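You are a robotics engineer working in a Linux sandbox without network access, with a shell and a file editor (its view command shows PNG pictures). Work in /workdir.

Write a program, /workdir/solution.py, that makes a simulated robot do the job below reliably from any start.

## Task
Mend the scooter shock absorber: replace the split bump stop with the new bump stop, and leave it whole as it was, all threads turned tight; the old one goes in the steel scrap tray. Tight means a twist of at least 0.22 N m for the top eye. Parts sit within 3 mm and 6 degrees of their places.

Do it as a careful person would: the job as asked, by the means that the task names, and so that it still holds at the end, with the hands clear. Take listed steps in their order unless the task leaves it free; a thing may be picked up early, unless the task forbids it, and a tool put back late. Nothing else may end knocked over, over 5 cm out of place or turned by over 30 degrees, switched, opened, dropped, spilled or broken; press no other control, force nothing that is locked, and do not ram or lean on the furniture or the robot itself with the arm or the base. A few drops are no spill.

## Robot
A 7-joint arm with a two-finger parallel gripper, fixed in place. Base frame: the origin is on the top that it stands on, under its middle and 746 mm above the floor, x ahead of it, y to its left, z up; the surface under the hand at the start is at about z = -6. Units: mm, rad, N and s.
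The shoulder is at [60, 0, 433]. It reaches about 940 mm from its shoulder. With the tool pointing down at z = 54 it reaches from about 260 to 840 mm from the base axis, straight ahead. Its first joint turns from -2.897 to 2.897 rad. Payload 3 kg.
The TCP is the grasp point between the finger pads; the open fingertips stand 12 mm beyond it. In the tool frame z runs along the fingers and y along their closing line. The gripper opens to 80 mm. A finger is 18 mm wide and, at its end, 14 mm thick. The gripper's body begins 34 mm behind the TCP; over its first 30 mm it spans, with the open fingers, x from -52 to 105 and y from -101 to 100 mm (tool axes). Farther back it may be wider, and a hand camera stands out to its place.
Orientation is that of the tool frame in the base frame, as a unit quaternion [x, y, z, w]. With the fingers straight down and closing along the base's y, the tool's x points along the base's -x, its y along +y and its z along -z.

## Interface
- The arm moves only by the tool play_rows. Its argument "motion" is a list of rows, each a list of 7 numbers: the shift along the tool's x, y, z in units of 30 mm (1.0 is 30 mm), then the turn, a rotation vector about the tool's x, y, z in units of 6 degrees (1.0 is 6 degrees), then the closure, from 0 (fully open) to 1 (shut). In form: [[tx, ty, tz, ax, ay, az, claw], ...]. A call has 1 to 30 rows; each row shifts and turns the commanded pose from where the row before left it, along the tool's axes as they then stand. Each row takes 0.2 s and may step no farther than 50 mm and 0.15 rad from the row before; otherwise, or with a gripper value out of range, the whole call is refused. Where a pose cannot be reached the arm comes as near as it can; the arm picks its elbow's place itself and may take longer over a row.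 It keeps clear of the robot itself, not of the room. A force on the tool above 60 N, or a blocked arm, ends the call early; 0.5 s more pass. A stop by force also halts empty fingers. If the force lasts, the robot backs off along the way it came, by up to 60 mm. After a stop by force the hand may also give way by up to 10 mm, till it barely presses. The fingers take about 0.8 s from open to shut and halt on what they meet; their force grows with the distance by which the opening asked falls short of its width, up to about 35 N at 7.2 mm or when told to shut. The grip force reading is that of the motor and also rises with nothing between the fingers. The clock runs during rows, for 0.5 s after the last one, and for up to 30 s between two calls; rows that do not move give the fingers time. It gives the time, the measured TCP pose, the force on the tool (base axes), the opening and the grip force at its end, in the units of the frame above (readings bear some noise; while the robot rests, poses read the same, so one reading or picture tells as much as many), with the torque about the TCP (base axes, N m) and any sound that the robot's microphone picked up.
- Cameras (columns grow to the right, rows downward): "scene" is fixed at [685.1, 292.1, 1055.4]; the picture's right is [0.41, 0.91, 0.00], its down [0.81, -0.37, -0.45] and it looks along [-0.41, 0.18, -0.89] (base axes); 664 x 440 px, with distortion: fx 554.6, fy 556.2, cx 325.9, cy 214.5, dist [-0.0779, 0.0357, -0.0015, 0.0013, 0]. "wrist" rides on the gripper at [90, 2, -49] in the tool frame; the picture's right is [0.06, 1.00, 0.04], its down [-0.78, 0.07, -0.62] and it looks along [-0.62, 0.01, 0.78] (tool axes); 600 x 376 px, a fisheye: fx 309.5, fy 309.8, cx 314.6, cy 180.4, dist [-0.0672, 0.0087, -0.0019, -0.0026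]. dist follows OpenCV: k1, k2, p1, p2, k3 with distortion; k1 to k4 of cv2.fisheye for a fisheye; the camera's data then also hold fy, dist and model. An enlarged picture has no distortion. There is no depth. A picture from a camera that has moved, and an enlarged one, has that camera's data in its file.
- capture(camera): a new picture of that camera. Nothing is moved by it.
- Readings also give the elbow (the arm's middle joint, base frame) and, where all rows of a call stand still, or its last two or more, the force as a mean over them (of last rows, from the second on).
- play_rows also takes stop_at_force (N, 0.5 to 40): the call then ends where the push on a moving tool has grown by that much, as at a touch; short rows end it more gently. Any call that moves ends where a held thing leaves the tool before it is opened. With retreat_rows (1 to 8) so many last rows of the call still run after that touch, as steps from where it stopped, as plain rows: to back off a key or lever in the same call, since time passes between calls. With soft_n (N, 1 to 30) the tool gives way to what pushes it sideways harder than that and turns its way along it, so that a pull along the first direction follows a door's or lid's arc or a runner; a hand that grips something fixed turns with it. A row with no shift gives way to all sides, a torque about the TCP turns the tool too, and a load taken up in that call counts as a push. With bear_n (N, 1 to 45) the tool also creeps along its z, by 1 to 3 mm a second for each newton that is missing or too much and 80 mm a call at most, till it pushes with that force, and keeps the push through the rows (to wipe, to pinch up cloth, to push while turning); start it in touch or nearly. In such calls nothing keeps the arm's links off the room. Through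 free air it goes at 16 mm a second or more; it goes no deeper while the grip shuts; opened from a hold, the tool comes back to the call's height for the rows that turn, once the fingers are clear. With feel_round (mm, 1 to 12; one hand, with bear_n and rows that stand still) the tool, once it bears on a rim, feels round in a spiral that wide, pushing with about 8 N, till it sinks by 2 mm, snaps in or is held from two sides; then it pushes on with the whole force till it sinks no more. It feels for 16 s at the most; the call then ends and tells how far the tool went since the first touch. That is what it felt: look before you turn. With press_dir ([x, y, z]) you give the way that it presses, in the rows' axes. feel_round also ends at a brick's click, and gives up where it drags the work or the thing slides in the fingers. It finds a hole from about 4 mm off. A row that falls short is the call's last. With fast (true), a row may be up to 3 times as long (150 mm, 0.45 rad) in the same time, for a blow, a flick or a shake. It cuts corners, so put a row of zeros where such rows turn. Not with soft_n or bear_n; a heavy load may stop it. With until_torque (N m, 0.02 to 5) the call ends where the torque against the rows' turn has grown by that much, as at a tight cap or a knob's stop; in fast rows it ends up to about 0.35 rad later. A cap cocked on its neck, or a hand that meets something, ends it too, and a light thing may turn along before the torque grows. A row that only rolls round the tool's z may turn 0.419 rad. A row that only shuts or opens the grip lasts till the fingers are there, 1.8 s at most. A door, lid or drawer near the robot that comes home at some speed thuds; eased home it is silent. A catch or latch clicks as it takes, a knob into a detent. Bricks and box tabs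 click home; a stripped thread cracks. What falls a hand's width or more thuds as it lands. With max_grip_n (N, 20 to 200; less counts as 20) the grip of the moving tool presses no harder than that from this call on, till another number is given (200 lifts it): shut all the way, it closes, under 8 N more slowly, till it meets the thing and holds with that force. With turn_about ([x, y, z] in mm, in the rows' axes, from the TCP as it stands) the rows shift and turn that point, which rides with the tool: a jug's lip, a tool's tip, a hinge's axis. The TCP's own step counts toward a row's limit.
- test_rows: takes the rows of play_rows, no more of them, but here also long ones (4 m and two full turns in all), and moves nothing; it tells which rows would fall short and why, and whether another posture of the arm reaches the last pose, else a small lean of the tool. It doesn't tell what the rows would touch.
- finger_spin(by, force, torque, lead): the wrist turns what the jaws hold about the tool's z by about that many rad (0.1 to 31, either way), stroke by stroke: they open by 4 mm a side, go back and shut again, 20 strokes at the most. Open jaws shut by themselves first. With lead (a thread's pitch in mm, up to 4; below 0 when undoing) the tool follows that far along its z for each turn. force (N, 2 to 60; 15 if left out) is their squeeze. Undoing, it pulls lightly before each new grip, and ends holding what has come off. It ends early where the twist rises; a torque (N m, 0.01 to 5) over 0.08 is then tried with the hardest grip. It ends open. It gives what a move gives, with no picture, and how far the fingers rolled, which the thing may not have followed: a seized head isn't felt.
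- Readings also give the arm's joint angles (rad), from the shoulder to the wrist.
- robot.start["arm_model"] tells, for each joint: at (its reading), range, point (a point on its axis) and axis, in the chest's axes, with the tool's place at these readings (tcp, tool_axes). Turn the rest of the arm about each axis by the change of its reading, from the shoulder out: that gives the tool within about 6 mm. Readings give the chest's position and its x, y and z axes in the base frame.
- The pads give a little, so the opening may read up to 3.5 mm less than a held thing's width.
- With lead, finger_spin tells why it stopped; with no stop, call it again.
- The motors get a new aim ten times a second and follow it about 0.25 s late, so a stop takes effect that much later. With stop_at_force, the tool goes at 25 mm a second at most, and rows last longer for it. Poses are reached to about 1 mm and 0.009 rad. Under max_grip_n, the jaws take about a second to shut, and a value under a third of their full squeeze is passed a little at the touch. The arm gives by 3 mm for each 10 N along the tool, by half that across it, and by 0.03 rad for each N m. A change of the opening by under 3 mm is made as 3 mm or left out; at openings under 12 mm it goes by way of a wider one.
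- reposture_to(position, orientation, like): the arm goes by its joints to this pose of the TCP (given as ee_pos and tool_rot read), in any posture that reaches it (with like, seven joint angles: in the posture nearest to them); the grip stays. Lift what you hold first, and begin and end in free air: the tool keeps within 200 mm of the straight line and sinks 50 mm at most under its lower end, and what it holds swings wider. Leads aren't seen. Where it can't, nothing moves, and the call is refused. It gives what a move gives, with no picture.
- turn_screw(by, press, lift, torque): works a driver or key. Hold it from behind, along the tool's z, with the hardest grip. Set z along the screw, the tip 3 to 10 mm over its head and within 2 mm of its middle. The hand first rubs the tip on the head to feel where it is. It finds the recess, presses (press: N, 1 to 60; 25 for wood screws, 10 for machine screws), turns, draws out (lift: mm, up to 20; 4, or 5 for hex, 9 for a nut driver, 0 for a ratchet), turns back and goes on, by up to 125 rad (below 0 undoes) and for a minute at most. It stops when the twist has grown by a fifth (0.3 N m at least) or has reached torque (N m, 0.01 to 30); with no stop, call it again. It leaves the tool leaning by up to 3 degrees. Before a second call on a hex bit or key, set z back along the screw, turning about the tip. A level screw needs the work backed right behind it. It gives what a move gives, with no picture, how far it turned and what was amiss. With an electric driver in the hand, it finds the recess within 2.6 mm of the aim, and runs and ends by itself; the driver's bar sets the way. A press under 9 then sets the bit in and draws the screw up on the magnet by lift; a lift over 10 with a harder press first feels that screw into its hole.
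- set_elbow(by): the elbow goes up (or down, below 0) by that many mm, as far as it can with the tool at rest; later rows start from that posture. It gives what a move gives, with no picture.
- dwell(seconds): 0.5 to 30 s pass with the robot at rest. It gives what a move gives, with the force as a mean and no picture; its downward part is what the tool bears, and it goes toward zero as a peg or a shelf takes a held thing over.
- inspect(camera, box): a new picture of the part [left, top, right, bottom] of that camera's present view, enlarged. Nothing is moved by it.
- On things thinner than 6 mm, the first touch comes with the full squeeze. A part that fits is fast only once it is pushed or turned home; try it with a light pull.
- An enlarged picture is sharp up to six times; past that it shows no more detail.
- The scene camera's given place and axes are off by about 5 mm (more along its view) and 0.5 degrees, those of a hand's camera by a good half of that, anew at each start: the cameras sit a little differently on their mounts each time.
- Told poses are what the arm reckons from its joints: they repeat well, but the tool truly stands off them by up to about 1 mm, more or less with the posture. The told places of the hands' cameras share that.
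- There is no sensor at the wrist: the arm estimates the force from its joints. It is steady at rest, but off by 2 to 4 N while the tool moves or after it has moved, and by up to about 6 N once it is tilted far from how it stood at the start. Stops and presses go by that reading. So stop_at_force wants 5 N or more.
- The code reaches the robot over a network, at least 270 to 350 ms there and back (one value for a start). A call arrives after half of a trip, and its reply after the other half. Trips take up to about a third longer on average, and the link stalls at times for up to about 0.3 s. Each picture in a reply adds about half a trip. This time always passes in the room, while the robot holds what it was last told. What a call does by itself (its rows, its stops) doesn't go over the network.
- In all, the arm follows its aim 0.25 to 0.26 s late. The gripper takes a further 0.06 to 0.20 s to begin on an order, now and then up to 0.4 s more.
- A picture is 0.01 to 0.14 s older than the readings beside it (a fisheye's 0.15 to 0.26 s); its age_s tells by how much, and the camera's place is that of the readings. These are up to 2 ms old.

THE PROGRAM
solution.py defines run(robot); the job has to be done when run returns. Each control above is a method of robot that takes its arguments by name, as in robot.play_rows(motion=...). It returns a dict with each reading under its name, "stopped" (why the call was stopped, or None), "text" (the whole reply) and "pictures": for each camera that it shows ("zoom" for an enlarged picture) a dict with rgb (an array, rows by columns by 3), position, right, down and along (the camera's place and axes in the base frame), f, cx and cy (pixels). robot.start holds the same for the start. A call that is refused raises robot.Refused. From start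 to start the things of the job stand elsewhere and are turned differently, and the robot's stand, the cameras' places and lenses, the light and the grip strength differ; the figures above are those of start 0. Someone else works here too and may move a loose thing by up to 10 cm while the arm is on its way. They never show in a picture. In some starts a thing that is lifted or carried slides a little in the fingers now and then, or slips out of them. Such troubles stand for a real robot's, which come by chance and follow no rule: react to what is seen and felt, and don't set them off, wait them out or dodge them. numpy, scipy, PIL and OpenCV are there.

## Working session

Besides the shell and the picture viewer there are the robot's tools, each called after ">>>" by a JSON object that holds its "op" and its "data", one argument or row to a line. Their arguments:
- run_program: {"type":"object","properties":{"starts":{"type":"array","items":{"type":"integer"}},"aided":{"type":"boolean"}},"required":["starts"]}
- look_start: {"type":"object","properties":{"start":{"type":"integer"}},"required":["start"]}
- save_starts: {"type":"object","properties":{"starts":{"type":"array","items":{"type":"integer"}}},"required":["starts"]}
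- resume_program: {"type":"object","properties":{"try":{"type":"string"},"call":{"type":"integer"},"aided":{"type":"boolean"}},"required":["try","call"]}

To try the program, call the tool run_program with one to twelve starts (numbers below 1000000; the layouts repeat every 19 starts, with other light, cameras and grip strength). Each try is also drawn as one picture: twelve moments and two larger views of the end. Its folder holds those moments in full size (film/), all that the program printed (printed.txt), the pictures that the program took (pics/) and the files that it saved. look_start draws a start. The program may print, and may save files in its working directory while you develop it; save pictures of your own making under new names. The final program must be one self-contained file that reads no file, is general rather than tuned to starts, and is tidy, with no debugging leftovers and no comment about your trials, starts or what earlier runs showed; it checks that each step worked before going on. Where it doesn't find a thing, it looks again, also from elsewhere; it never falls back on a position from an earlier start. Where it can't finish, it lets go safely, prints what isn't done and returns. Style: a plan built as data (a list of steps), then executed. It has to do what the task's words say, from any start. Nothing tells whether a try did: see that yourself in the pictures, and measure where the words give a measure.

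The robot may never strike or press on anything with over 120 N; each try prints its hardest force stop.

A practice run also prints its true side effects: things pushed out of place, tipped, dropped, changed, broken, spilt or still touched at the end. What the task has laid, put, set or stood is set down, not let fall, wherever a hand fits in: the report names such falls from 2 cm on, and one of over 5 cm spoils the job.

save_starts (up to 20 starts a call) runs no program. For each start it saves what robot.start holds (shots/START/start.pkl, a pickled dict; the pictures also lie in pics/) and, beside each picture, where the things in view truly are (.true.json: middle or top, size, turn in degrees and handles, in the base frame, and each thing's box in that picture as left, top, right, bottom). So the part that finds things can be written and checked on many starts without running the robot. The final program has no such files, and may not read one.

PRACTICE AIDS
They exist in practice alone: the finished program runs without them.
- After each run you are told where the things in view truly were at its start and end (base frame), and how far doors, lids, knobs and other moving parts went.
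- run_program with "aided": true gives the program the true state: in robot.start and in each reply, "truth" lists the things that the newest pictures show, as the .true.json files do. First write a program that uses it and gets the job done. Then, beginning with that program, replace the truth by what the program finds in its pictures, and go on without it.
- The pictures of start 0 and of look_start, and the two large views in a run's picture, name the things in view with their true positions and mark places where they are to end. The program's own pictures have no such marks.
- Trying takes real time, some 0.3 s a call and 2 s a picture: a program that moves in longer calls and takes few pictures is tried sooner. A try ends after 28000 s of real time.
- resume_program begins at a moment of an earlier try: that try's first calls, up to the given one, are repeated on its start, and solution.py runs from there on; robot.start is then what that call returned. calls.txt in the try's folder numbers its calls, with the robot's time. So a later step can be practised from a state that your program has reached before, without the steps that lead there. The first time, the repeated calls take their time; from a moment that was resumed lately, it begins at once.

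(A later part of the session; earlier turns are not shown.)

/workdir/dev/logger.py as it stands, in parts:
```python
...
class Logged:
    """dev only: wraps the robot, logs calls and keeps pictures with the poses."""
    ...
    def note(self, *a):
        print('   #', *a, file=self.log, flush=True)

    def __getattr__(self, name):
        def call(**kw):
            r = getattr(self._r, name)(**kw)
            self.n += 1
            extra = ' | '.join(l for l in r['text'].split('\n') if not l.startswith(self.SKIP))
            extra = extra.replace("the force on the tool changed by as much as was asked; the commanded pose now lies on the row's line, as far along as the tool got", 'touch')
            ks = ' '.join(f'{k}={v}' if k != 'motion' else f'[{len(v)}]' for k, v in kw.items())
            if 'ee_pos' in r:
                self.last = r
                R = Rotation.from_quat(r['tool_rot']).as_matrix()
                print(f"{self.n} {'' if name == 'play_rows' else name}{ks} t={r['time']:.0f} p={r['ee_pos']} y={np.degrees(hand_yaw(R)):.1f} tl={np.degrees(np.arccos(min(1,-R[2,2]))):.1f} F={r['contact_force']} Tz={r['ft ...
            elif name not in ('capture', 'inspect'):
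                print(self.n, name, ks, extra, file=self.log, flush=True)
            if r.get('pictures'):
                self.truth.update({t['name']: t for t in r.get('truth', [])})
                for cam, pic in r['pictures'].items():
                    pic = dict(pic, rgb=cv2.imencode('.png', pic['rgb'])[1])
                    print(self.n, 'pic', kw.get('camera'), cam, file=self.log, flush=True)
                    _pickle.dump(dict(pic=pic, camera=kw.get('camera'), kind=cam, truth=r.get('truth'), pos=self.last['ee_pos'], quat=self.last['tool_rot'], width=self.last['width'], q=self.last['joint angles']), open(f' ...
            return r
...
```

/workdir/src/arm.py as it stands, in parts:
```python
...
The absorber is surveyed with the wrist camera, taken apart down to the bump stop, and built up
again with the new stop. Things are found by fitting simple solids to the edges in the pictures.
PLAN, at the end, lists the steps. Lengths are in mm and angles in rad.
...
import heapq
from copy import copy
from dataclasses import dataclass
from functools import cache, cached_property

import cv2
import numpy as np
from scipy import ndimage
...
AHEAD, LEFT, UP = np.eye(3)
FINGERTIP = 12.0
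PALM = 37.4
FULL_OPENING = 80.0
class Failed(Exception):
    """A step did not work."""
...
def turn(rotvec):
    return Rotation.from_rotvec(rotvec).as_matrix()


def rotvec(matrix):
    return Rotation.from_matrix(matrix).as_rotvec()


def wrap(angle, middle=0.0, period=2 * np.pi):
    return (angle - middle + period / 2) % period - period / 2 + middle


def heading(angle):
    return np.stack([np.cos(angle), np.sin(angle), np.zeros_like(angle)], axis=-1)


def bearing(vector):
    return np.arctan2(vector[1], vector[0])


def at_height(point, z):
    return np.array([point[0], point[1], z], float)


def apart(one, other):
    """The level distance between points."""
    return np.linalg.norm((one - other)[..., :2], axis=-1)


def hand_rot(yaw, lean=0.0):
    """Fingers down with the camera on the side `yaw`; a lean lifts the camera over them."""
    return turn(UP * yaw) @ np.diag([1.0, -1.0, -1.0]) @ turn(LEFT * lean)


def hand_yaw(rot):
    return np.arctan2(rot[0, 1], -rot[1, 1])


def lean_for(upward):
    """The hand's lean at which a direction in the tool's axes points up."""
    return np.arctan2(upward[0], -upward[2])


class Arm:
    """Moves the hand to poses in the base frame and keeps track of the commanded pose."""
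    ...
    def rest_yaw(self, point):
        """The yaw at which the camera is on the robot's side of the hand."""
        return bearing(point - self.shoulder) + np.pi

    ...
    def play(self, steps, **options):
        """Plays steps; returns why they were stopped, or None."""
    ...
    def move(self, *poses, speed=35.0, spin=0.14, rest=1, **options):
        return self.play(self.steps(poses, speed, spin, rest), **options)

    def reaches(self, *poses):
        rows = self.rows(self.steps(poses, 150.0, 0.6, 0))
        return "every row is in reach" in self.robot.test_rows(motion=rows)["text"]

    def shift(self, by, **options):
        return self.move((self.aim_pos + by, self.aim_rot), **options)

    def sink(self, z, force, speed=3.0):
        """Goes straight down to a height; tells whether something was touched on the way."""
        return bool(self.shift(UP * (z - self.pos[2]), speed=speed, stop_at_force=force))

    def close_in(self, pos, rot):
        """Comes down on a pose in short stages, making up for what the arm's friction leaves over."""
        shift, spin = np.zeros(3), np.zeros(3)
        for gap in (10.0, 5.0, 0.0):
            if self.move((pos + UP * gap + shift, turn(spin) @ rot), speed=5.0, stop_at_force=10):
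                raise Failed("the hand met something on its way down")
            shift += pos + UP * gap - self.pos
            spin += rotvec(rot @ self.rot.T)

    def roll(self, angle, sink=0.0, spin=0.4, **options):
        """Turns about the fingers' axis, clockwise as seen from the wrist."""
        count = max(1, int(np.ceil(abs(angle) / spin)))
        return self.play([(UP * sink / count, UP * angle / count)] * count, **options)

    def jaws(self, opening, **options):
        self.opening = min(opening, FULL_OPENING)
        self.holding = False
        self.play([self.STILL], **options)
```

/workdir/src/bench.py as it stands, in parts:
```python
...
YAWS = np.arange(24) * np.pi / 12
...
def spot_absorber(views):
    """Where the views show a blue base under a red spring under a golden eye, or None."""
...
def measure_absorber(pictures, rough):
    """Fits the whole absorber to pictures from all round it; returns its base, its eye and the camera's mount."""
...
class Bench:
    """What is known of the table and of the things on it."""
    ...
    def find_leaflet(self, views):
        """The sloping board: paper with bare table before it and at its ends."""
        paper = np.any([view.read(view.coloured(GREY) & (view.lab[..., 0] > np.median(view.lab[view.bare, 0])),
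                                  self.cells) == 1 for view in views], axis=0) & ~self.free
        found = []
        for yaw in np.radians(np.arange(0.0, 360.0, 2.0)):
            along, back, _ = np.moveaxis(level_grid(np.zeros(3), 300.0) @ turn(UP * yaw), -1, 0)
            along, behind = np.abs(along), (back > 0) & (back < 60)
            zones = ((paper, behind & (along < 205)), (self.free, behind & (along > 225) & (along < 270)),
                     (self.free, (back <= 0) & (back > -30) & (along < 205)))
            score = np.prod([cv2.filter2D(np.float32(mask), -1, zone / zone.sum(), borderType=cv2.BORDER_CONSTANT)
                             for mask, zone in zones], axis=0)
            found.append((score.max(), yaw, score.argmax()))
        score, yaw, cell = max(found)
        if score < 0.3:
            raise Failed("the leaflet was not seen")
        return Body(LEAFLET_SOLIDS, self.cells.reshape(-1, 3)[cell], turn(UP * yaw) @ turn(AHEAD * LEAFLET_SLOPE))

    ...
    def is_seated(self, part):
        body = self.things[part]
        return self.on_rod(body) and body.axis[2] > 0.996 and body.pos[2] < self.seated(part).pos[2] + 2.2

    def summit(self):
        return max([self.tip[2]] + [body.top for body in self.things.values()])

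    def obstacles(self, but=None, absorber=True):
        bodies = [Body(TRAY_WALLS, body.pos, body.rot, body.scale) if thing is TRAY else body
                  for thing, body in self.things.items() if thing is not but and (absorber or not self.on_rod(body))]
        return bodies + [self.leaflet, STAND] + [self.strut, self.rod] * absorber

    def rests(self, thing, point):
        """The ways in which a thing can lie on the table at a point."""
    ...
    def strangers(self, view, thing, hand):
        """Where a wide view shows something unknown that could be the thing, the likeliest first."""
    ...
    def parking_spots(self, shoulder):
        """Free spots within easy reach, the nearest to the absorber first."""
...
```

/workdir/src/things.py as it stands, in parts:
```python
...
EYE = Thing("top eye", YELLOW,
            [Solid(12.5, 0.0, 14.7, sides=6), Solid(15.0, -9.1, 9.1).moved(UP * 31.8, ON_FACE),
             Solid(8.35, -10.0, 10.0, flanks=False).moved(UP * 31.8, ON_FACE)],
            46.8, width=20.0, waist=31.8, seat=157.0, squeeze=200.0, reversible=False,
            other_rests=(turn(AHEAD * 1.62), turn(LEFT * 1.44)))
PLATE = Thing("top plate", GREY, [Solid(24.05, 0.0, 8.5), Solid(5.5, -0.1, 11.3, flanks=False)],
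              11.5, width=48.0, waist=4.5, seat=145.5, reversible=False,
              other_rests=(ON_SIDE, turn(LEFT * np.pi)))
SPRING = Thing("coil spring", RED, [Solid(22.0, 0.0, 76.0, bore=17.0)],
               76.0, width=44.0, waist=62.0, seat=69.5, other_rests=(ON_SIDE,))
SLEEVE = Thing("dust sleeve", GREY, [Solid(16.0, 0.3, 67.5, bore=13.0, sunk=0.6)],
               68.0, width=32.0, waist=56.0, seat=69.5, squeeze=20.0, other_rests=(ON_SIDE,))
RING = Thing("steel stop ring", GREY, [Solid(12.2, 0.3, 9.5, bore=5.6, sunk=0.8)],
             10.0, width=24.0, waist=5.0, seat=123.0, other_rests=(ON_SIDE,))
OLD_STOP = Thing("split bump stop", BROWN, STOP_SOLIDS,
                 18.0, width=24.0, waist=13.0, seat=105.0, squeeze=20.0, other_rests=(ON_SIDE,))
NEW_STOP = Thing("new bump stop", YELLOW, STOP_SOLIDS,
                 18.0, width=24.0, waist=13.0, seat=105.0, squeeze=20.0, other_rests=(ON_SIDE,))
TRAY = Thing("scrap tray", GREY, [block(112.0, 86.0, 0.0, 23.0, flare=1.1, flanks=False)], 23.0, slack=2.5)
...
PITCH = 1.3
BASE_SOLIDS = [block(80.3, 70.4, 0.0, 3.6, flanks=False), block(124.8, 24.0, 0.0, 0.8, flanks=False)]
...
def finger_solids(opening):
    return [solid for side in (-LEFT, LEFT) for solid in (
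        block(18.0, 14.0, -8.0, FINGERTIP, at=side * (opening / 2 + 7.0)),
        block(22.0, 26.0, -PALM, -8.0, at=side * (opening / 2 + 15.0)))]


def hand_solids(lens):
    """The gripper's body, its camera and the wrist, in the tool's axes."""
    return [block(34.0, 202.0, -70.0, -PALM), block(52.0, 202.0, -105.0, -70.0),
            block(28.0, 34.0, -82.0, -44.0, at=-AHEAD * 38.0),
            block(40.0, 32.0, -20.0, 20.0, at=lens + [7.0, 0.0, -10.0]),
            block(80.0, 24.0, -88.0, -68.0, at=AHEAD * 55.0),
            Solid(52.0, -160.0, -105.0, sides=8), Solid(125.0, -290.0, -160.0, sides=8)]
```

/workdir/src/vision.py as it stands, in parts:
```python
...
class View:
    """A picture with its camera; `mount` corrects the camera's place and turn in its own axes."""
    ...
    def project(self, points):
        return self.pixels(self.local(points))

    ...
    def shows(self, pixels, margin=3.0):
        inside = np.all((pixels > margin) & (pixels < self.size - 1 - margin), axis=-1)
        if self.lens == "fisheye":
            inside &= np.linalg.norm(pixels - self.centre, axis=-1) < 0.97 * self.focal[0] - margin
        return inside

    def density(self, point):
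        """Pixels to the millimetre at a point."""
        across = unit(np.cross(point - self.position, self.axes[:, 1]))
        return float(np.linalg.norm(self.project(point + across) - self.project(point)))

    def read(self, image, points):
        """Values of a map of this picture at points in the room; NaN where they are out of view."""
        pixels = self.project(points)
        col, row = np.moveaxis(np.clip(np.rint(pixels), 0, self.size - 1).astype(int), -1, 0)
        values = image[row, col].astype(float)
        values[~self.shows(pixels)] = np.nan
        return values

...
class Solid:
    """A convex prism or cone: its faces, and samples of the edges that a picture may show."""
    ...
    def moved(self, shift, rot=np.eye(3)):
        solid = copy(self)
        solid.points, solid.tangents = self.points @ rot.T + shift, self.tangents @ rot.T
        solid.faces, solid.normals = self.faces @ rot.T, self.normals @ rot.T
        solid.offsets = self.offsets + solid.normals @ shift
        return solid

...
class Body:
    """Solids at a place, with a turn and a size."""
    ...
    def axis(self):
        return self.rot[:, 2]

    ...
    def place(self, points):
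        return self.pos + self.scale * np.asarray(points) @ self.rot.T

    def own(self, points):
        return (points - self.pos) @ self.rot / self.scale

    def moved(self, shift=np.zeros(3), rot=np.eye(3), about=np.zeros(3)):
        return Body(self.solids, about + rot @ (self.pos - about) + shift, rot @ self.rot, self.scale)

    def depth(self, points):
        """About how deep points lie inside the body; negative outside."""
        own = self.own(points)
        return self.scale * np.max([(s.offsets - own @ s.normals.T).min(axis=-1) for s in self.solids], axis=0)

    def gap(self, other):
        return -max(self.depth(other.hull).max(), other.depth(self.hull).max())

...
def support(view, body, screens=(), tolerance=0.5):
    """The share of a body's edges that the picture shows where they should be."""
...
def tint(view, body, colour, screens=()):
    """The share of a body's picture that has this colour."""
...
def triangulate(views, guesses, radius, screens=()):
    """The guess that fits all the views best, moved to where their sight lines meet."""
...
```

View /workdir/dev/a.png

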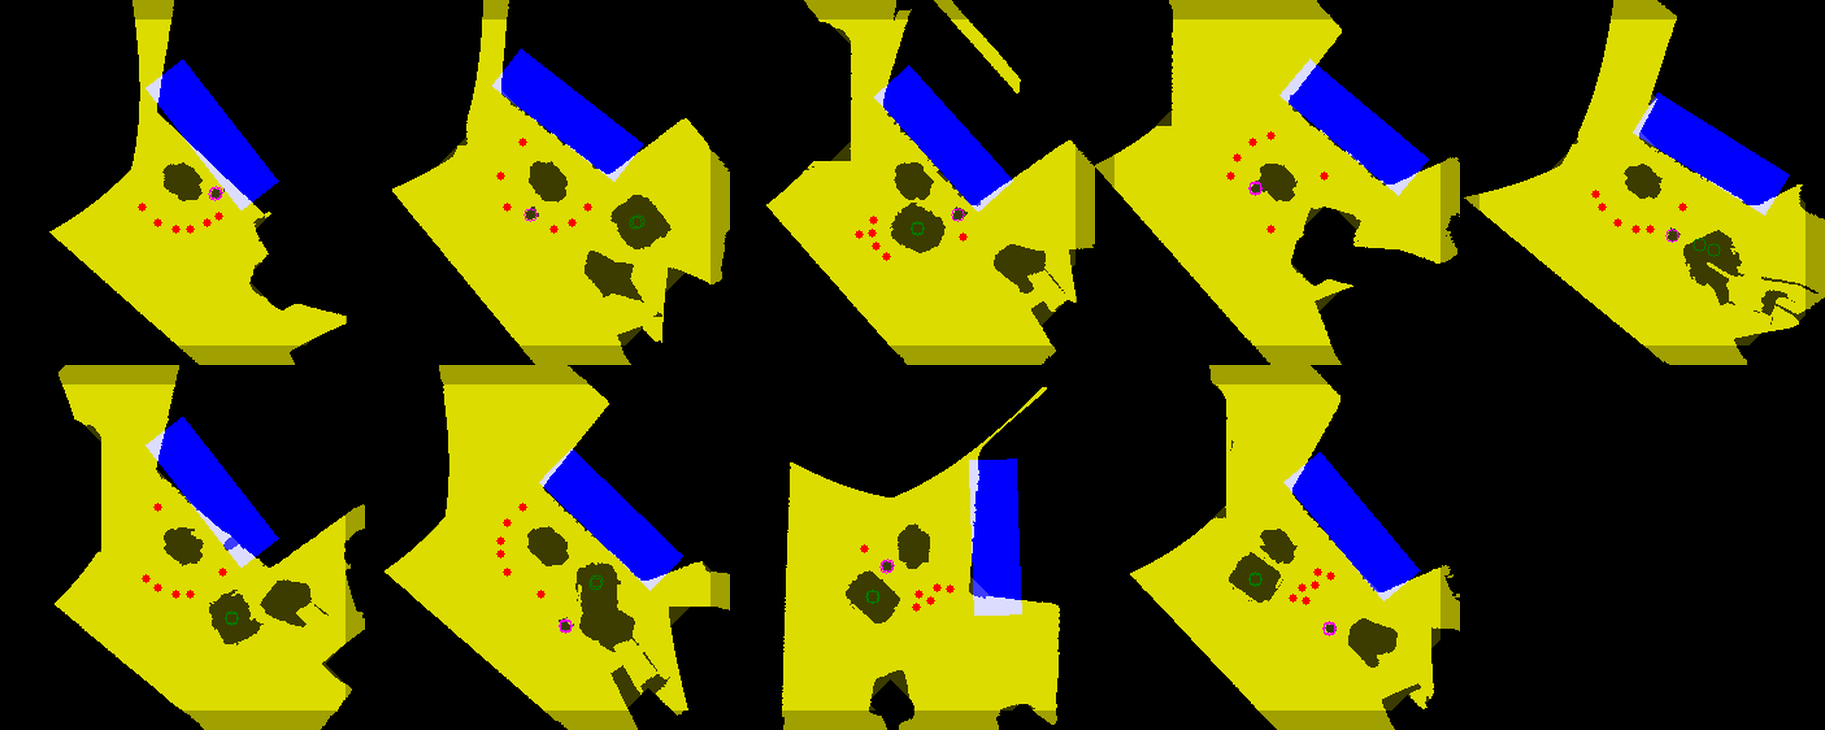

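```bash
cd /workdir && python3 - <<'E'
s=open('src/bench.py').read()
s=s.replace('''            score = np.prod([cv2.filter2D(np.float32(mask), -1, zone / zone.sum(), borderType=cv2.BORDER_CONSTANT)
                             for mask, zone in zones], axis=0)
''','''            face, ends, front = (cv2.filter2D(np.float32(mask), -1, zone / zone.sum(), borderType=cv2.BORDER_CONSTANT)
                                 for mask, zone in zones)
            score = face * front * np.abs(ends) ** 0.08
''').replace("if score < 0.3:","if score < 0.4:")
open('src/bench.py','w').write(s)
E
cat > src/mechanic.py <<'E'


LOOKOUT_Z = 400.0
LOOKOUT_LEAN = 0.5
LEANS = (0.0, -0.2, -0.4, 0.25, 0.5, 0.7, 0.8, np.pi / 2)


class Mechanic:
    """The steps of the job. Each looks how things stand first, so that it can be repeated after a mishap."""

    def __init__(self, robot):
        self.robot, self.arm = robot, Arm(robot)
        self.first_view, self.first_pose = View(robot.start["pictures"]["wrist"]), (self.arm.pos, self.arm.rot)
        self.hand_solids = hand_solids((self.first_view.position - self.arm.pos) @ self.arm.rot)
        self.mount = np.zeros(6)
        self.bench = None
        self.part = self.held = None    # the part in the fingers, and its body in the tool's axes
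        self.free_run = None            # how far the eye turns on its thread, at least, before it is tight

    # Looking

    def capture(self, camera="wrist"):
        return self.robot.capture(camera=camera)["pictures"][camera]

    def enlarge(self, point, radius):
        """An enlarged picture of what lies round a point, from the wrist camera."""
        view, (pos, rot) = self.first_view, self.first_pose
        point = pos + rot @ self.arm.rot.T @ (point - self.arm.pos)
        half = np.clip(radius * view.density(point), 45, view.size[1] // 2 - 1)
        middle = np.clip(view.project(point), half, view.size - half)
        box = np.r_[middle - half, middle + half].astype(int).tolist()
        return self.robot.inspect(camera="wrist", box=box)["pictures"]["zoom"]

    def view_of(self, body, margin):
        radius = np.linalg.norm(body.hull - body.middle, axis=1).max() + margin
        return View(self.enlarge(body.middle, radius), self.mount)

    def hand(self, pos, rot, opening):
        return Body(finger_solids(round(opening)) + self.hand_solids, pos, rot)

    def fingers(self):
        return Body(finger_solids(round(self.arm.width)), self.arm.pos, self.arm.rot)

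    def lookouts(self, middle):
        """Takes the camera from one high place over the table to the next."""
        yaw = self.arm.rest_yaw(middle)
        for outward, aside, twist in ((150.0, 0.0, 0.0), (-60.0, -100.0, 0.0), (0.0, 0.0, -1.5)):
            pos = at_height(middle + turn(UP * yaw) @ [-outward, -aside, 0.0], LOOKOUT_Z)
            above = at_height(self.arm.aim_pos, max(LOOKOUT_Z, self.arm.aim_pos[2]))
            if self.arm.move((above, self.arm.aim_rot), (pos, hand_rot(yaw + twist, LOOKOUT_LEAN)), rest=2):
                raise Failed("the way to a lookout was blocked")
            yield self.capture()

    def find_on_table(self, thing, point):
        guesses = self.bench.rests(thing, point)
        spread = [5.0, 5.0, 0.0, 0.0, 0.0, 0.2, 0.03 * (thing is TRAY)]
        return recognise(self.view_of(guesses[0], 25.0), guesses, 20.0, spread, thing.colour,
                         screens=[self.fingers()], slack=thing.slack)

    def find_on_rod(self, part):
        bench, seated = self.bench, self.bench.seated(part)
        rots = [turn(UP * yaw) for yaw in YAWS / 2] if part is EYE else [np.eye(3)]
        rots += [turn(LEFT * np.pi)] * (part is PLATE)
        lifts = np.arange(0.0, bench.tip[2] - seated.pos[2], 8.0 if part is EYE else 3.0)
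        guesses = [seated.moved(UP * lift, rot, seated.middle) for lift in lifts for rot in rots]
        return recognise(self.view_of(seated.moved(UP * 8.0), 18.0), guesses, 4.0, [0.5, 0.5, 4.0, 0.02, 0.02, 0.2],
                         part.colour, screens=[bench.rod, self.fingers()])

    def find_in_hand(self):
        """Measures how the part lies in the fingers, in which it may have slid."""
        pos, rot = self.arm.pos, self.arm.rot
        expected = self.held.moved(pos, rot)
        waist = expected.place(UP * self.part.waist)
        guesses = [expected.moved(rot=turn(rot[:, 1] * tilt), about=waist) for tilt in np.arange(-8, 9) * 0.06]
        body = recognise(self.view_of(expected, 14.0), guesses, 9.0, [3.0, 0.4, 3.0, 0.01, 0.15, 0.01],
                         self.part.colour, rot, [self.fingers()])
        if body is None:
            raise Failed(f"the {self.part.name} was not made out in the fingers")
        self.held = body.moved(-pos).moved(rot=rot.T)

    def take_stock(self, *wanted):
        """Looks over the table for missing things, and whether the others still lie where they were."""
        bench = self.bench
        unsure = {thing: body.middle for thing, body in bench.things.items() if not bench.on_rod(body)}
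        unsure |= {thing: None for thing in wanted if thing not in bench.things}
        for picture in self.lookouts(bench.tip):
            view = View(picture, self.mount)
            for thing, last in list(unsure.items()):
                for point in [last] * (last is not None) + list(bench.strangers(view, thing, self.fingers())[:3]):
                    body = self.find_on_table(thing, point) if view.shows(view.project(point), 10.0) else None
                    if body is not None:
                        bench.things[thing] = body
                        del unsure[thing]
                        break
            if not unsure:
                break
        for thing in wanted:
            if thing not in bench.things:
                raise Failed(f"the {thing.name} was not found")

    def check_rod(self, part):
        """Looks whether, and how, a part sits on the rod."""
        bench = self.bench
        bench.things.pop(part, None)
        above = at_height(bench.tip, max(bench.tip[2] + 10.0, bench.seated(part).top) + 32.0)
        self.go(above, hand_rot(self.arm.rest_yaw(above)))
        body = self.find_on_rod(part)
        if body is not None:
            bench.things[part] = body
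        return body is not None

    def check_table(self, thing, rot):
        """Looks from close above whether a thing lies where it should, and notes how it lies."""
        expected = self.bench.things[thing]
        self.go(at_height(expected.middle, expected.top + (70.0 if thing is TRAY else 45.0)), rot)
        body = self.find_on_table(thing, expected.middle)
        if body is None:
            del self.bench.things[thing]
            self.take_stock(thing)
            return False
        self.bench.things[thing] = body
        return np.linalg.norm(body.middle - expected.middle) < 8.0

    # Moving

    def route(self, pos, rot):
        """A way to a pose: up, across with the fingers down and clear of all that stands, and down."""
        start, start_rot = self.arm.aim_pos, self.arm.aim_rot
        if apart(start, pos) < 25.0 and np.linalg.norm(rotvec(rot @ start_rot.T)) < 0.35:
            return [(at_height(pos if pos[2] < start[2] else start, max(pos[2], start[2])), rot), (pos, rot)]
        rots = [start_rot, hand_rot(hand_yaw(start_rot)), hand_rot(hand_yaw(rot)), rot]
        load = [self.hand(np.zeros(3), np.eye(3), 0.0)] + [self.held] * self.arm.holding
        hang = -min(body.moved(rot=each).bottom for body in load for each in rots)
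        z = max(self.bench.summit() + hang + 14.0, pos[2])
        ends = [at_height(start, max(z, start[2]))] * 2 + [at_height(pos, z)] * 2
        return [*zip(ends, rots), (pos, rot)]

    def go(self, pos, rot):
        if self.arm.move(*self.route(pos, rot), speed=28.0 if self.arm.holding else 35.0, rest=2):
            raise Failed("the hand met something on its way")

    def choose(self, options, obstacles):
        """The best of the (cost, position, rotation, opening) options that the hand has room and reach for."""
        arm, bench, queue = self.arm, self.bench, []
        now = arm.twist(arm.aim_pos, hand_yaw(arm.aim_rot))
        for i, (cost, pos, rot, _) in enumerate(options):
            twist = arm.twist(pos, hand_yaw(rot))
            if abs(twist - arm.MID_TWIST) < 2.7:
                heapq.heappush(queue, (cost + 2.0 * abs(twist) + abs(twist - now), i, False))
        while queue:
            cost, i, has_room = heapq.heappop(queue)
            _, pos, rot, opening = options[i]
            if has_room:
                if arm.reaches(*self.route(pos, rot)):
                    return pos, rot, opening
                continue
            hand = self.hand(pos, rot, opening)
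            if hand.bottom > bench.level + 1.0 and hand.gap(bench.rod) > 1.0:
                room = min(hand.gap(body) for body in obstacles)
                if room > -3.0:
                    heapq.heappush(queue, (cost + max(0.0, 14.0 - room) ** 2 / 4, i, True))
        raise Failed("the hand has no room or no reach there")

    # Handling

    def grips(self, part, body):
        """The ways to take a part, with the jaws closing level and across its axis."""
        bench, options = self.bench, []
        standing = abs(body.axis[2]) > 0.75
        along = bearing(body.rot[:, 0] if standing else body.axis)
        yaws = YAWS + self.arm.rest_yaw(body.pos) if standing and part is not EYE else (along, along + np.pi)
        ends = [body]
        if part.reversible and not standing:
            ends.append(body.moved(rot=turn(body.rot[:, 1] * np.pi), about=body.place(UP * part.height / 2)))
        height, waist = part.height * bench.scale, part.waist * bench.scale
        highest = height - waist + FINGERTIP - min(0.45 * height, 9.0)
        under_palm = bench.tip[2] + 2.5 - PALM - bench.seated(part).pos[2] - waist
        for end, yaw, lean, spare in product(ends, yaws, LEANS, (20.0, 7.0)):
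            rot, pos = hand_rot(yaw, lean), end.place(UP * part.waist)
            righted = abs(lean_for(end.axis @ rot))
            floor = end.bottom if end.axis[2] > 0.75 and part is not OLD_STOP else bench.level
            rise = max(0.0, floor + 2.0 + FINGERTIP * np.cos(lean) + 9.0 * abs(np.sin(lean)) - pos[2])
            if righted < 0.6:
                rise = max(rise, min(under_palm, highest))
            cost = 25.0 * (lean ** 2 + min(righted, 1.9) ** 2) + 100.0 * (righted > 1.9) - spare
            opening = min(np.ptp(body.hull @ rot[:, 1]) + spare, FULL_OPENING)
            options.append((cost, pos + UP * rise, rot, opening))
        return options

    def shut_on(self, part):
        """Shuts the jaws; the hard grip on the eye comes in two stages, so as not to strike it."""
        if part is EYE and self.bench.on_rod(self.bench.things[EYE]):
            self.arm.jaws(part.width * self.bench.scale + 4.0)
        self.arm.jaws(0.0, max_grip_n=part.squeeze)
        if self.arm.width < 0.6 * part.width * self.bench.scale:
            raise Failed(f"the jaws missed the {part.name}")
        self.arm.holding = True

    def take(self, part):
        """Takes hold of a part that has just been seen on the rod, or that lies on the table."""
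        arm, bench = self.arm, self.bench
        on_rod = seen = bench.on_rod(bench.things[part])
        for _ in range(5):
            body = bench.things[part]
            pos, rot, arm.opening = self.choose(self.grips(part, body), bench.obstacles(part, absorber=not on_rod))
            if seen:
                break
            seen = self.check_table(part, rot)
        else:
            raise Failed(f"the {part.name} does not stay where it is")
        self.go(at_height(pos, max(bench.tip[2] * on_rod, body.top) + 24.0), rot)
        arm.close_in(pos + UP * 4.0, rot)
        arm.shift(-UP * 4.0, stop_at_force=10)
        self.shut_on(part)
        held = body.moved(-arm.pos).moved(rot=arm.rot.T)
        if part.reversible and held.place(UP * part.height / 2) @ held.axis > 0:
            held = held.moved(rot=turn(held.rot[:, 1] * np.pi), about=held.place(UP * part.height / 2))
        self.part, self.held = part, held.moved(-LEFT * held.middle[1])

    def lift(self):
        """Lifts the held part off the rod or the table."""
        body = self.bench.things.pop(self.part)
        rise = self.bench.tip[2] + 8.0 - body.bottom if self.bench.on_rod(body) else 15.0
        if self.arm.shift(UP * rise, speed=5.0, stop_at_force=25):
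            raise Failed(f"the {self.part.name} does not come free")

    def pose_over(self, point, yaw, lean=None):
        """The hand's pose that stands the held part on a point; one held by its foot goes upside down."""
        if lean is None:
            lean = lean_for(self.held.axis)
            lean = lean if abs(lean) < 1.9 else wrap(lean + np.pi)
        rot = hand_rot(yaw, lean)
        body = self.held.moved(rot=rot)
        return point - at_height(body.pos if body.axis[2] > 0.99 else body.middle, body.bottom), rot

    def set_down(self, pos, rot):
        """Lowers the held part until it touches, lets go and rises."""
        arm = self.arm
        self.go(pos + UP * 10.0, rot)
        if not arm.sink(pos[2] - 9.0, 5, speed=2.0):
            raise Failed(f"the {self.part.name} found nothing to stand on")
        self.let_go()

    def let_go(self):
        arm = self.arm
        body = self.bench.things[self.part] = self.held.moved(arm.pos, arm.rot)
        arm.jaws(arm.width + 16.0)
        arm.move((at_height(arm.aim_pos, max(body.top + 24.0, arm.aim_pos[2])), arm.aim_rot), speed=10.0)

    def park(self):
        """Stands the held part on a free spot of the table."""
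        arm, bench = self.arm, self.bench
        options = []
        for spot, yaw in product(islice(bench.parking_spots(arm.shoulder), 5), YAWS):
            pos, rot = self.pose_over(spot + UP * 4.0, yaw)
            options.append((0.3 * apart(spot, bench.tip), pos, rot, arm.width + 20.0))
        pos, rot, _ = self.choose(options, bench.obstacles())
        spot = at_height(self.held.moved(pos, rot).middle, bench.level)
        self.go(pos + UP * 25.0, rot)
        self.find_in_hand()
        self.set_down(*self.pose_over(spot, hand_yaw(rot)))
        self.check_table(self.part, rot)

    def put_on_rod(self):
        """Lowers the held part over the rod, to its seat or as far as the hand can follow it."""
        arm, bench, part = self.arm, self.bench, self.part
        seat = bench.seated(part).pos

        def lowest(yaw):
            pos, rot = self.pose_over(seat, yaw)
            while self.hand(pos, rot, FULL_OPENING).gap(bench.rod) < 1.5:
                pos = pos + UP * 0.5
            return pos, rot

        pos, rot = lowest(0.0)
        options = [(0.0, seat + spin @ (pos - seat), spin @ rot, arm.width + 16.0)
                   for spin in turn(np.outer(YAWS + arm.rest_yaw(seat), UP))]
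        yaw = hand_yaw(self.choose(options, bench.obstacles(absorber=False))[1])
        for _ in range(3):
            self.go(*self.pose_over(bench.tip + UP * 22.0, yaw))
            self.find_in_hand()
            self.go(*self.pose_over(bench.tip + UP * 20.0, yaw))
            arm.close_in(*self.pose_over(bench.tip + UP * 3.0, yaw))
            end, home = lowest(yaw)[0][2], self.pose_over(seat, yaw)[0][2]
            for _ in range(3):
                arm.sink(end if end > home else end - 2.0, 8)
                if arm.pos[2] < end + (9.0 if part is EYE else 2.5):
                    return
                arm.play([arm.STILL] * 3, bear_n=8, feel_round=3, press_dir=(-arm.aim_rot[2]).tolist())
        raise Failed(f"the {part.name} does not go onto the rod")

    # Screwing

    def wind(self, angle, **options):
        """Turns the held eye, stroke by stroke, clockwise if the angle is positive; returns how far it got."""
        arm, tip, way, done = self.arm, self.bench.tip, np.sign(angle), 0.0
        while abs(angle) - done > 0.01:
            twist = arm.twist(tip, hand_yaw(arm.aim_rot))
            stroke = min(way * (twist - arm.MID_TWIST) + np.pi / 2, abs(angle) - done)
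            if stroke < 0.01:
                arm.jaws(2.3 * EYE.width * self.bench.scale)
                arm.roll(-way * np.pi, sink=way * PITCH / 2)
                self.shut_on(EYE)
                continue
            stopped = arm.roll(way * stroke, **options)
            done += abs(twist - arm.twist(tip, hand_yaw(arm.aim_rot)))
            if stopped:
                break
        return done

    def comes_off(self):
        """Pulls lightly on the eye; if it follows, it stays lifted."""
        z = self.arm.pos[2]
        pull = UP * (z + 4.0 - self.arm.aim_pos[2])
        self.arm.shift(pull, rest=2)
        if self.arm.pos[2] > z + 2.0:
            return True
        self.arm.shift(-UP * 4.0)
        return False

    def unscrew(self, sure=0.0):
        """Undoes the held eye, which stays on its thread for the angle `sure`, until it comes off."""
        arm = self.arm
        turned = self.wind(-0.3, spin=0.06)
        turned += self.wind(min(turned - sure, 0.0))
        while turned < 20 * np.pi:
            stroke = wrap(arm.MID_TWIST + np.pi / 2 - arm.twist(self.bench.tip, hand_yaw(arm.aim_rot)), 1.6, np.pi)
            self.wind(-stroke)
            if self.comes_off():
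                self.free_run = turned if self.free_run is None else self.free_run
                return
            turned += stroke
        raise Failed("the top eye does not come off")

    def screw_home(self):
        """Runs the held eye down its thread and turns it tight; returns the whole angle."""
        arm = self.arm
        turned = self.wind(max(self.free_run - 0.6, 0.0))
        for _ in range(6):
            turned += self.wind(4 * np.pi, spin=0.05, until_torque=0.5)
            arm.roll(0.03)
            turned += 0.03
            loaded = arm.torque
            arm.jaws(2.3 * EYE.width * self.bench.scale)
            if loaded - arm.torque > 0.36:
                self.free_run = turned
                return
            self.shut_on(EYE)
        raise Failed("the top eye does not get tight")

    # The steps

    def survey(self):
        """Finds the absorber, measures it and the camera's mount, and maps the table round it."""
        arm = self.arm
        middle = spot_absorber([View(picture) for picture in self.robot.start["pictures"].values()])
        if middle is None:
            ahead = arm.shoulder - heading(arm.rest_yaw(arm.pos)) * 400.0
            middle = spot_absorber([View(each) for picture in self.lookouts(ahead)
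                                    for each in (picture, self.capture("scene"))])
        wide = [] if middle is None else list(self.lookouts(middle))
        middle = spot_absorber([View(picture) for picture in wide]) if wide else None
        if middle is None:
            raise Failed("the shock absorber was not found")
        yaw, pictures, rough = arm.rest_yaw(middle), [], None
        for twist, z in ((-1.5, 350.0), (-1.5, 258.0), (0.0, 258.0), (1.55, 258.0), (3.1, 258.0), (1.55, 350.0)):
            arm.move((at_height(middle, z), hand_rot(yaw + twist)), rest=2)
            pictures.append(self.enlarge(at_height(middle, 130.0), 85.0))
            rough = rough or triangulate(
                [View(picture) for picture in wide + pictures],
                [Body(BASE_SOLIDS, middle, turn(UP * angle), size)
                 for angle in np.arange(0.0, np.pi, 0.06) for size in (0.9, 0.95, 1.0, 1.05, 1.1)],
                18.0, [Body([Solid(28.0, 45.0, 200.0)], middle)])
        base, eye, self.mount = measure_absorber(pictures, rough)

        crown = eye.place(UP * EYE.height)
        arm.opening = 0.0
        arm.move((crown + UP * (FINGERTIP + 16.0), hand_rot(wrap(bearing(eye.rot[:, 0]), yaw, np.pi))), speed=20.0)
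        if not arm.sink(crown[2] + FINGERTIP - 14.0, 5, speed=2.0):
            raise Failed("the top of the absorber was not felt")
        error = UP * (arm.pos[2] - FINGERTIP - crown[2])
        arm.shift(UP * 15.0)
        arm.opening = FULL_OPENING
        self.mount[:3] += error @ View(pictures[0]).axes
        self.bench = Bench(base.moved(error), eye.moved(error), [View(picture, self.mount) for picture in wide])

    def find_spares(self):
        self.take_stock(TRAY, NEW_STOP)

    def locate(self, part):
        """Makes sure where a part is; tells whether that is on the rod."""
        bench = self.bench
        if part not in bench.things or bench.on_rod(bench.things[part]):
            if self.check_rod(part):
                return True
            self.take_stock(part)
        return False

    def remove(self, part):
        if self.locate(part):
            self.take(part)
            if part is EYE:
                self.unscrew()
            self.lift()
            self.park()

    def scrap(self, part):
        arm, bench = self.arm, self.bench
        self.locate(part)
        if not bench.in_tray(part):
            self.take(part)
            self.lift()
            seen = False
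            while True:
                tray = bench.things[TRAY]
                options = [(30.0 * lean + 0.3 * abs(along),
                            *self.pose_over(tray.place([along, 0.0, 6.0]), yaw, lean), arm.width + 16.0)
                           for along, lean, yaw in product((0.0, -25.0, 25.0), (0.0, 0.3, 0.6), YAWS[::2])]
                pos, rot, _ = self.choose(options, bench.obstacles(but=TRAY))
                if seen:
                    break
                seen = self.check_table(TRAY, rot)
            self.set_down(pos, rot)
            self.check_table(part, rot)
        if not bench.in_tray(part):
            raise Failed(f"the {part.name} is not in the tray")

    def fit(self, part):
        for _ in range(4):
            if self.locate(part) and (part is EYE or self.bench.is_seated(part)):
                return
            self.take(part)
            self.lift()
            self.put_on_rod()
            self.let_go()
        raise Failed(f"the {part.name} does not sit in its place")

    def tighten(self, part):
        """Screws the eye tight. Where it ends out of line with the lower mount, its thread is started anew."""
        arm, bench = self.arm, self.bench
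        self.fit(part)
        self.take(part)
        for _ in range(3):
            caught_at = hand_yaw(arm.rot)
            self.screw_home()
            arm.shift(UP * 35.0, speed=10.0)
            if not self.check_rod(part) or not bench.is_seated(part):
                raise Failed("the top eye is not screwed home")
            askew = wrap(bearing(bench.things[part].rot[:, 0]) - bearing(bench.base.rot[:, 0]), 0.0, np.pi)
            if abs(askew) < 0.07:
                return
            self.take(part)
            self.unscrew(self.free_run - 0.8)
            arm.move((arm.aim_pos, hand_rot(wrap(caught_at - askew, arm.rest_yaw(bench.tip) + 1.3, np.pi))))
            arm.sink(arm.pos[2] - 8.0, 8, speed=2.0)


PLAN = [
    ("survey the absorber and the table", Mechanic.survey),
    ("find the scrap tray and the new bump stop", Mechanic.find_spares),
    ("unscrew the top eye", Mechanic.remove, EYE),
    ("take off the top plate", Mechanic.remove, PLATE),
    ("take off the coil spring", Mechanic.remove, SPRING),
    ("take off the dust sleeve", Mechanic.remove, SLEEVE),
    ("take off the stop ring", Mechanic.remove, RING),
    ("put the split bump stop in the scrap tray", Mechanic.scrap, OLD_STOP),
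    ("fit the new bump stop", Mechanic.fit, NEW_STOP),
    ("fit the stop ring", Mechanic.fit, RING),
    ("fit the dust sleeve", Mechanic.fit, SLEEVE),
    ("fit the coil spring", Mechanic.fit, SPRING),
    ("fit the top plate", Mechanic.fit, PLATE),
    ("screw the top eye on tight", Mechanic.tighten, EYE),
]
ATTEMPTS = 4


def run(robot):
    mechanic = Mechanic(robot)
    for done, (title, step, *parts) in enumerate(PLAN):
        for _ in range(ATTEMPTS):
            try:
                step(mechanic, *parts)
                break
            except (Failed, robot.Refused) as trouble:
                print(f"{title}: {trouble}")
                mechanic.recover()
        else:
            print("Not done:", "; ".join(title for title, *_ in PLAN[done:]))
            return
    print("The shock absorber is mended.")
E
python3 - <<'E'
s=open('/workdir/src/mechanic.py').read()
s=s.replace('''

PLAN = [''','''
    def recover(self):
        """Puts down what the fingers hold and takes the open hand clear."""
        arm = self.arm
        if arm.holding:
            with suppress(Failed, self.robot.Refused):
                if self.held.moved(arm.pos, arm.rot).bottom > self.bench.tip[2]:
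                    self.park()
        with suppress(Failed):
            if arm.holding:
                arm.sink(self.bench.level, 6, speed=4.0)
                self.let_go()
        arm.jaws(max(arm.width, 45.0))
        arm.move((at_height(arm.aim_pos, max(arm.aim_pos[2], 270.0)), arm.aim_rot), speed=20.0)


PLAN = [''')
open('/workdir/src/mechanic.py','w').write(s)
s=open('/workdir/src/arm.py').read()
s=s.replace("from copy import copy\n","from contextlib import suppress\nfrom copy import copy\n").replace("cached_property\n\n","cached_property\nfrom itertools import islice, product\n\n",1)
open('/workdir/src/arm.py','w').write(s)
s=open('/workdir/src/bench.py').read()
s=s.replace('''    def summit(self):''','''    def in_tray(self, part):
        return self.things[TRAY].depth(self.things[part].middle) > 0.0

    def summit(self):''')
open('/workdir/src/bench.py','w').write(s)
E
cat > dev/hooks.py <<'E'


# ---- dev hooks
import traceback as _tb
_TN = {'scrap tray': 'steel scrap tray'}
_L = [None]; _stat = {}
def _f(a, n=1): return str(np.round(np.asarray(a, float), n).tolist()).replace(', ', ',')
_recognise = recognise
def recognise(view, guesses, radius, spread, colour, frame=np.eye(3), screens=(), slack=1.0):
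    b = _recognise(view, guesses, radius, spread, colour, frame, screens, slack)
    _stat['sup'] = None if b is None else (round(support(view, b, screens, 0.5 * slack), 2), round(float(tint(view, b, colour, screens)), 2))
    return b
def _tell(tag, thing, b):
    t = _L[0].fresh.get(_TN.get(thing.name, thing.name))
    ts = 'unseen' if t is None else f"true {_f(t['centre'],0)} yaw {t['yaw']:.0f} tilt {t['tilt']}".replace('.0', '')
    if b is None: _L[0].note(tag, thing.name, 'NONE', ts); return
    c = b.place(UP * thing.height / 2)
    _L[0].note(tag, thing.name, 'err', _f(c - t['centre']) if t else _f(c), f"yaw {np.degrees(bearing(b.rot[:, 0])):.1f} tilt {np.degrees(np.arccos(np.clip(b.axis[2], -1, 1))):.1f}", _stat.get('sup'), ts)
    _pickle.dump(dict(n=_L[0].n, tag=tag, thing=thing.name, pos=b.pos, rot=b.rot, scale=b.scale), open('fits.pk', 'ab'))
def _wrap(name, after=None, before=None):
    fn = getattr(Mechanic, name)
    def call(self, *a, **k):
        if before: before(self, *a, **k)
        try: r = fn(self, *a, **k)
        except Failed as e:
            if not getattr(e, 'told', 0): _L[0].note('FAILED in', name, e); e.told = 1
            raise
        if after: after(self, r, *a, **k)
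        return r
    setattr(Mechanic, name, call)
def _asked(m, tag, thing, extra):
    _pickle.dump(dict(n=_L[0].n + 1, tag=tag, thing=thing.name, extra=extra), open('asks.pk', 'ab'))
_wrap('find_on_table', lambda m, r, th, p: _tell('TABLE', th, r), lambda m, th, p: _asked(m, 'TABLE', th, p))
_wrap('find_on_rod', lambda m, r, th: _tell('ROD' + ('' if r is None else _f(r.pos - m.bench.seated(th).pos)), th, r), lambda m, th: _asked(m, 'ROD', th, None))
def _h0(m): _stat['held'] = m.held; _asked(m, 'HAND', m.part, (m.held.pos, m.held.rot))
_wrap('find_in_hand', lambda m, r: _tell('HAND' + _f(m.held.pos - _stat['held'].pos) + _f(np.degrees(lean_for(m.held.axis) - lean_for(_stat['held'].axis))), m.part, m.held.moved(m.arm.pos, m.arm.rot)), _h0)
_wrap('choose', lambda m, r, o, ob: _L[0].note('CHOSE', _f(r[0]), 'twist', _f(m.arm.twist(r[0], hand_yaw(r[1])), 2), 'lean', _f(lean_for(r[1][2]), 2), 'open', round(r[2]), 'room', round(min(m.hand(*r[:3]).gap(b) for b in ob))))
for _n in ('take', 'lift', 'park', 'put_on_rod', 'unscrew', 'screw_home', 'take_stock', 'recover', 'let_go'):
    _wrap(_n, None, lambda m, *a, _n=_n, **k: _L[0].note('>', _n, *[getattr(x, 'name', x) for x in a]))
def _plain(b): return (b.pos, b.rot, b.scale)
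def _step(title, fn):
    def call(m, *a):
        _L[0].note('STEP', title, 'call', _L[0].n, 'free_run', m.free_run)
        if m.bench:
            B = m.bench
            _pickle.dump(dict(title=title, mount=m.mount, base=_plain(B.base), leaflet=_plain(B.leaflet), free=np.packbits(B.free), table=np.packbits(B.table), things={t.name: _plain(b) for t, b in B.things.items()}, free_run=m.free_run, aim=(m.arm.aim_pos, m.arm.aim_rot, m.arm.opening)), open(f'state{_L[0].n:03d}.pk', 'wb'))
        try: fn(m, *a)
        except Failed as e:
            _L[0].note('STEPFAIL', title, e); raise
        if fn.__name__ == 'survey':
            T = _L[0].truth; B = m.bench
            _L[0].note('SURVEY tip', _f(B.tip), 'level', _f(B.level), 'scale', _f(B.scale, 4), 'yaw', _f(np.degrees(bearing(B.base.rot[:, 0]))), 'tilt', _f(B.base.axis[:2], 4), 'mount', _f(m.mount, 3))
            if 'top plate' in T:
                tb = T['new bump stop']['foot_top_z'][0]; p = T['top plate']
                _L[0].note('SURVEY err xy', _f((B.tip - p['centre'])[:2]), 'level', _f(B.level - tb), 'plate', _f(B.seated(PLATE).place(UP * 5.75)[2] - np.mean(p['foot_top_z'])), 'yaw', p['yaw'], 'leaflet', _f(B.leaflet.own(np.array(T['leaflet']['centre'])), 0), round(np.degrees(bearing(B.leaflet.rot[:, 0]))) - T['leaflet']['yaw'])
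    return call
PLAN = [(t, _step(t, f), *p) for t, f, *p in PLAN]
_run = run
def run(robot):
    _L[0] = Logged(robot)
    _pickle.dump({k: v for k, v in robot.start.items()}, open('start.pk', 'wb'))
    try: _run(_L[0])
    except Exception:
        _L[0].note('CRASH', _tb.format_exc()); print(_tb.format_exc()[-700:])
E
sed -i "s/self.truth.update({t\['name'\]: t for t in r.get('truth', \[\])})/self.fresh = {t['name']: t for t in r.get('truth', [])}; self.truth.update(self.fresh)/" dev/logger.py
cat > dev/build.sh <<'E'
#!/bin/bash
# build.sh [dev files...]: solution.py = src + extras
cd /workdir; cat src/arm.py src/vision.py src/things.py src/bench.py src/mechanic.py > solution.py
for f in "$@"; do cat dev/$f.py >> solution.py; done
python3 -c "import solution" ; rm -rf __pycache__; wc -l solution.py
E
chmod +x dev/build.sh; dev/build.sh logger hooks
```

```text
1367 solution.py
```

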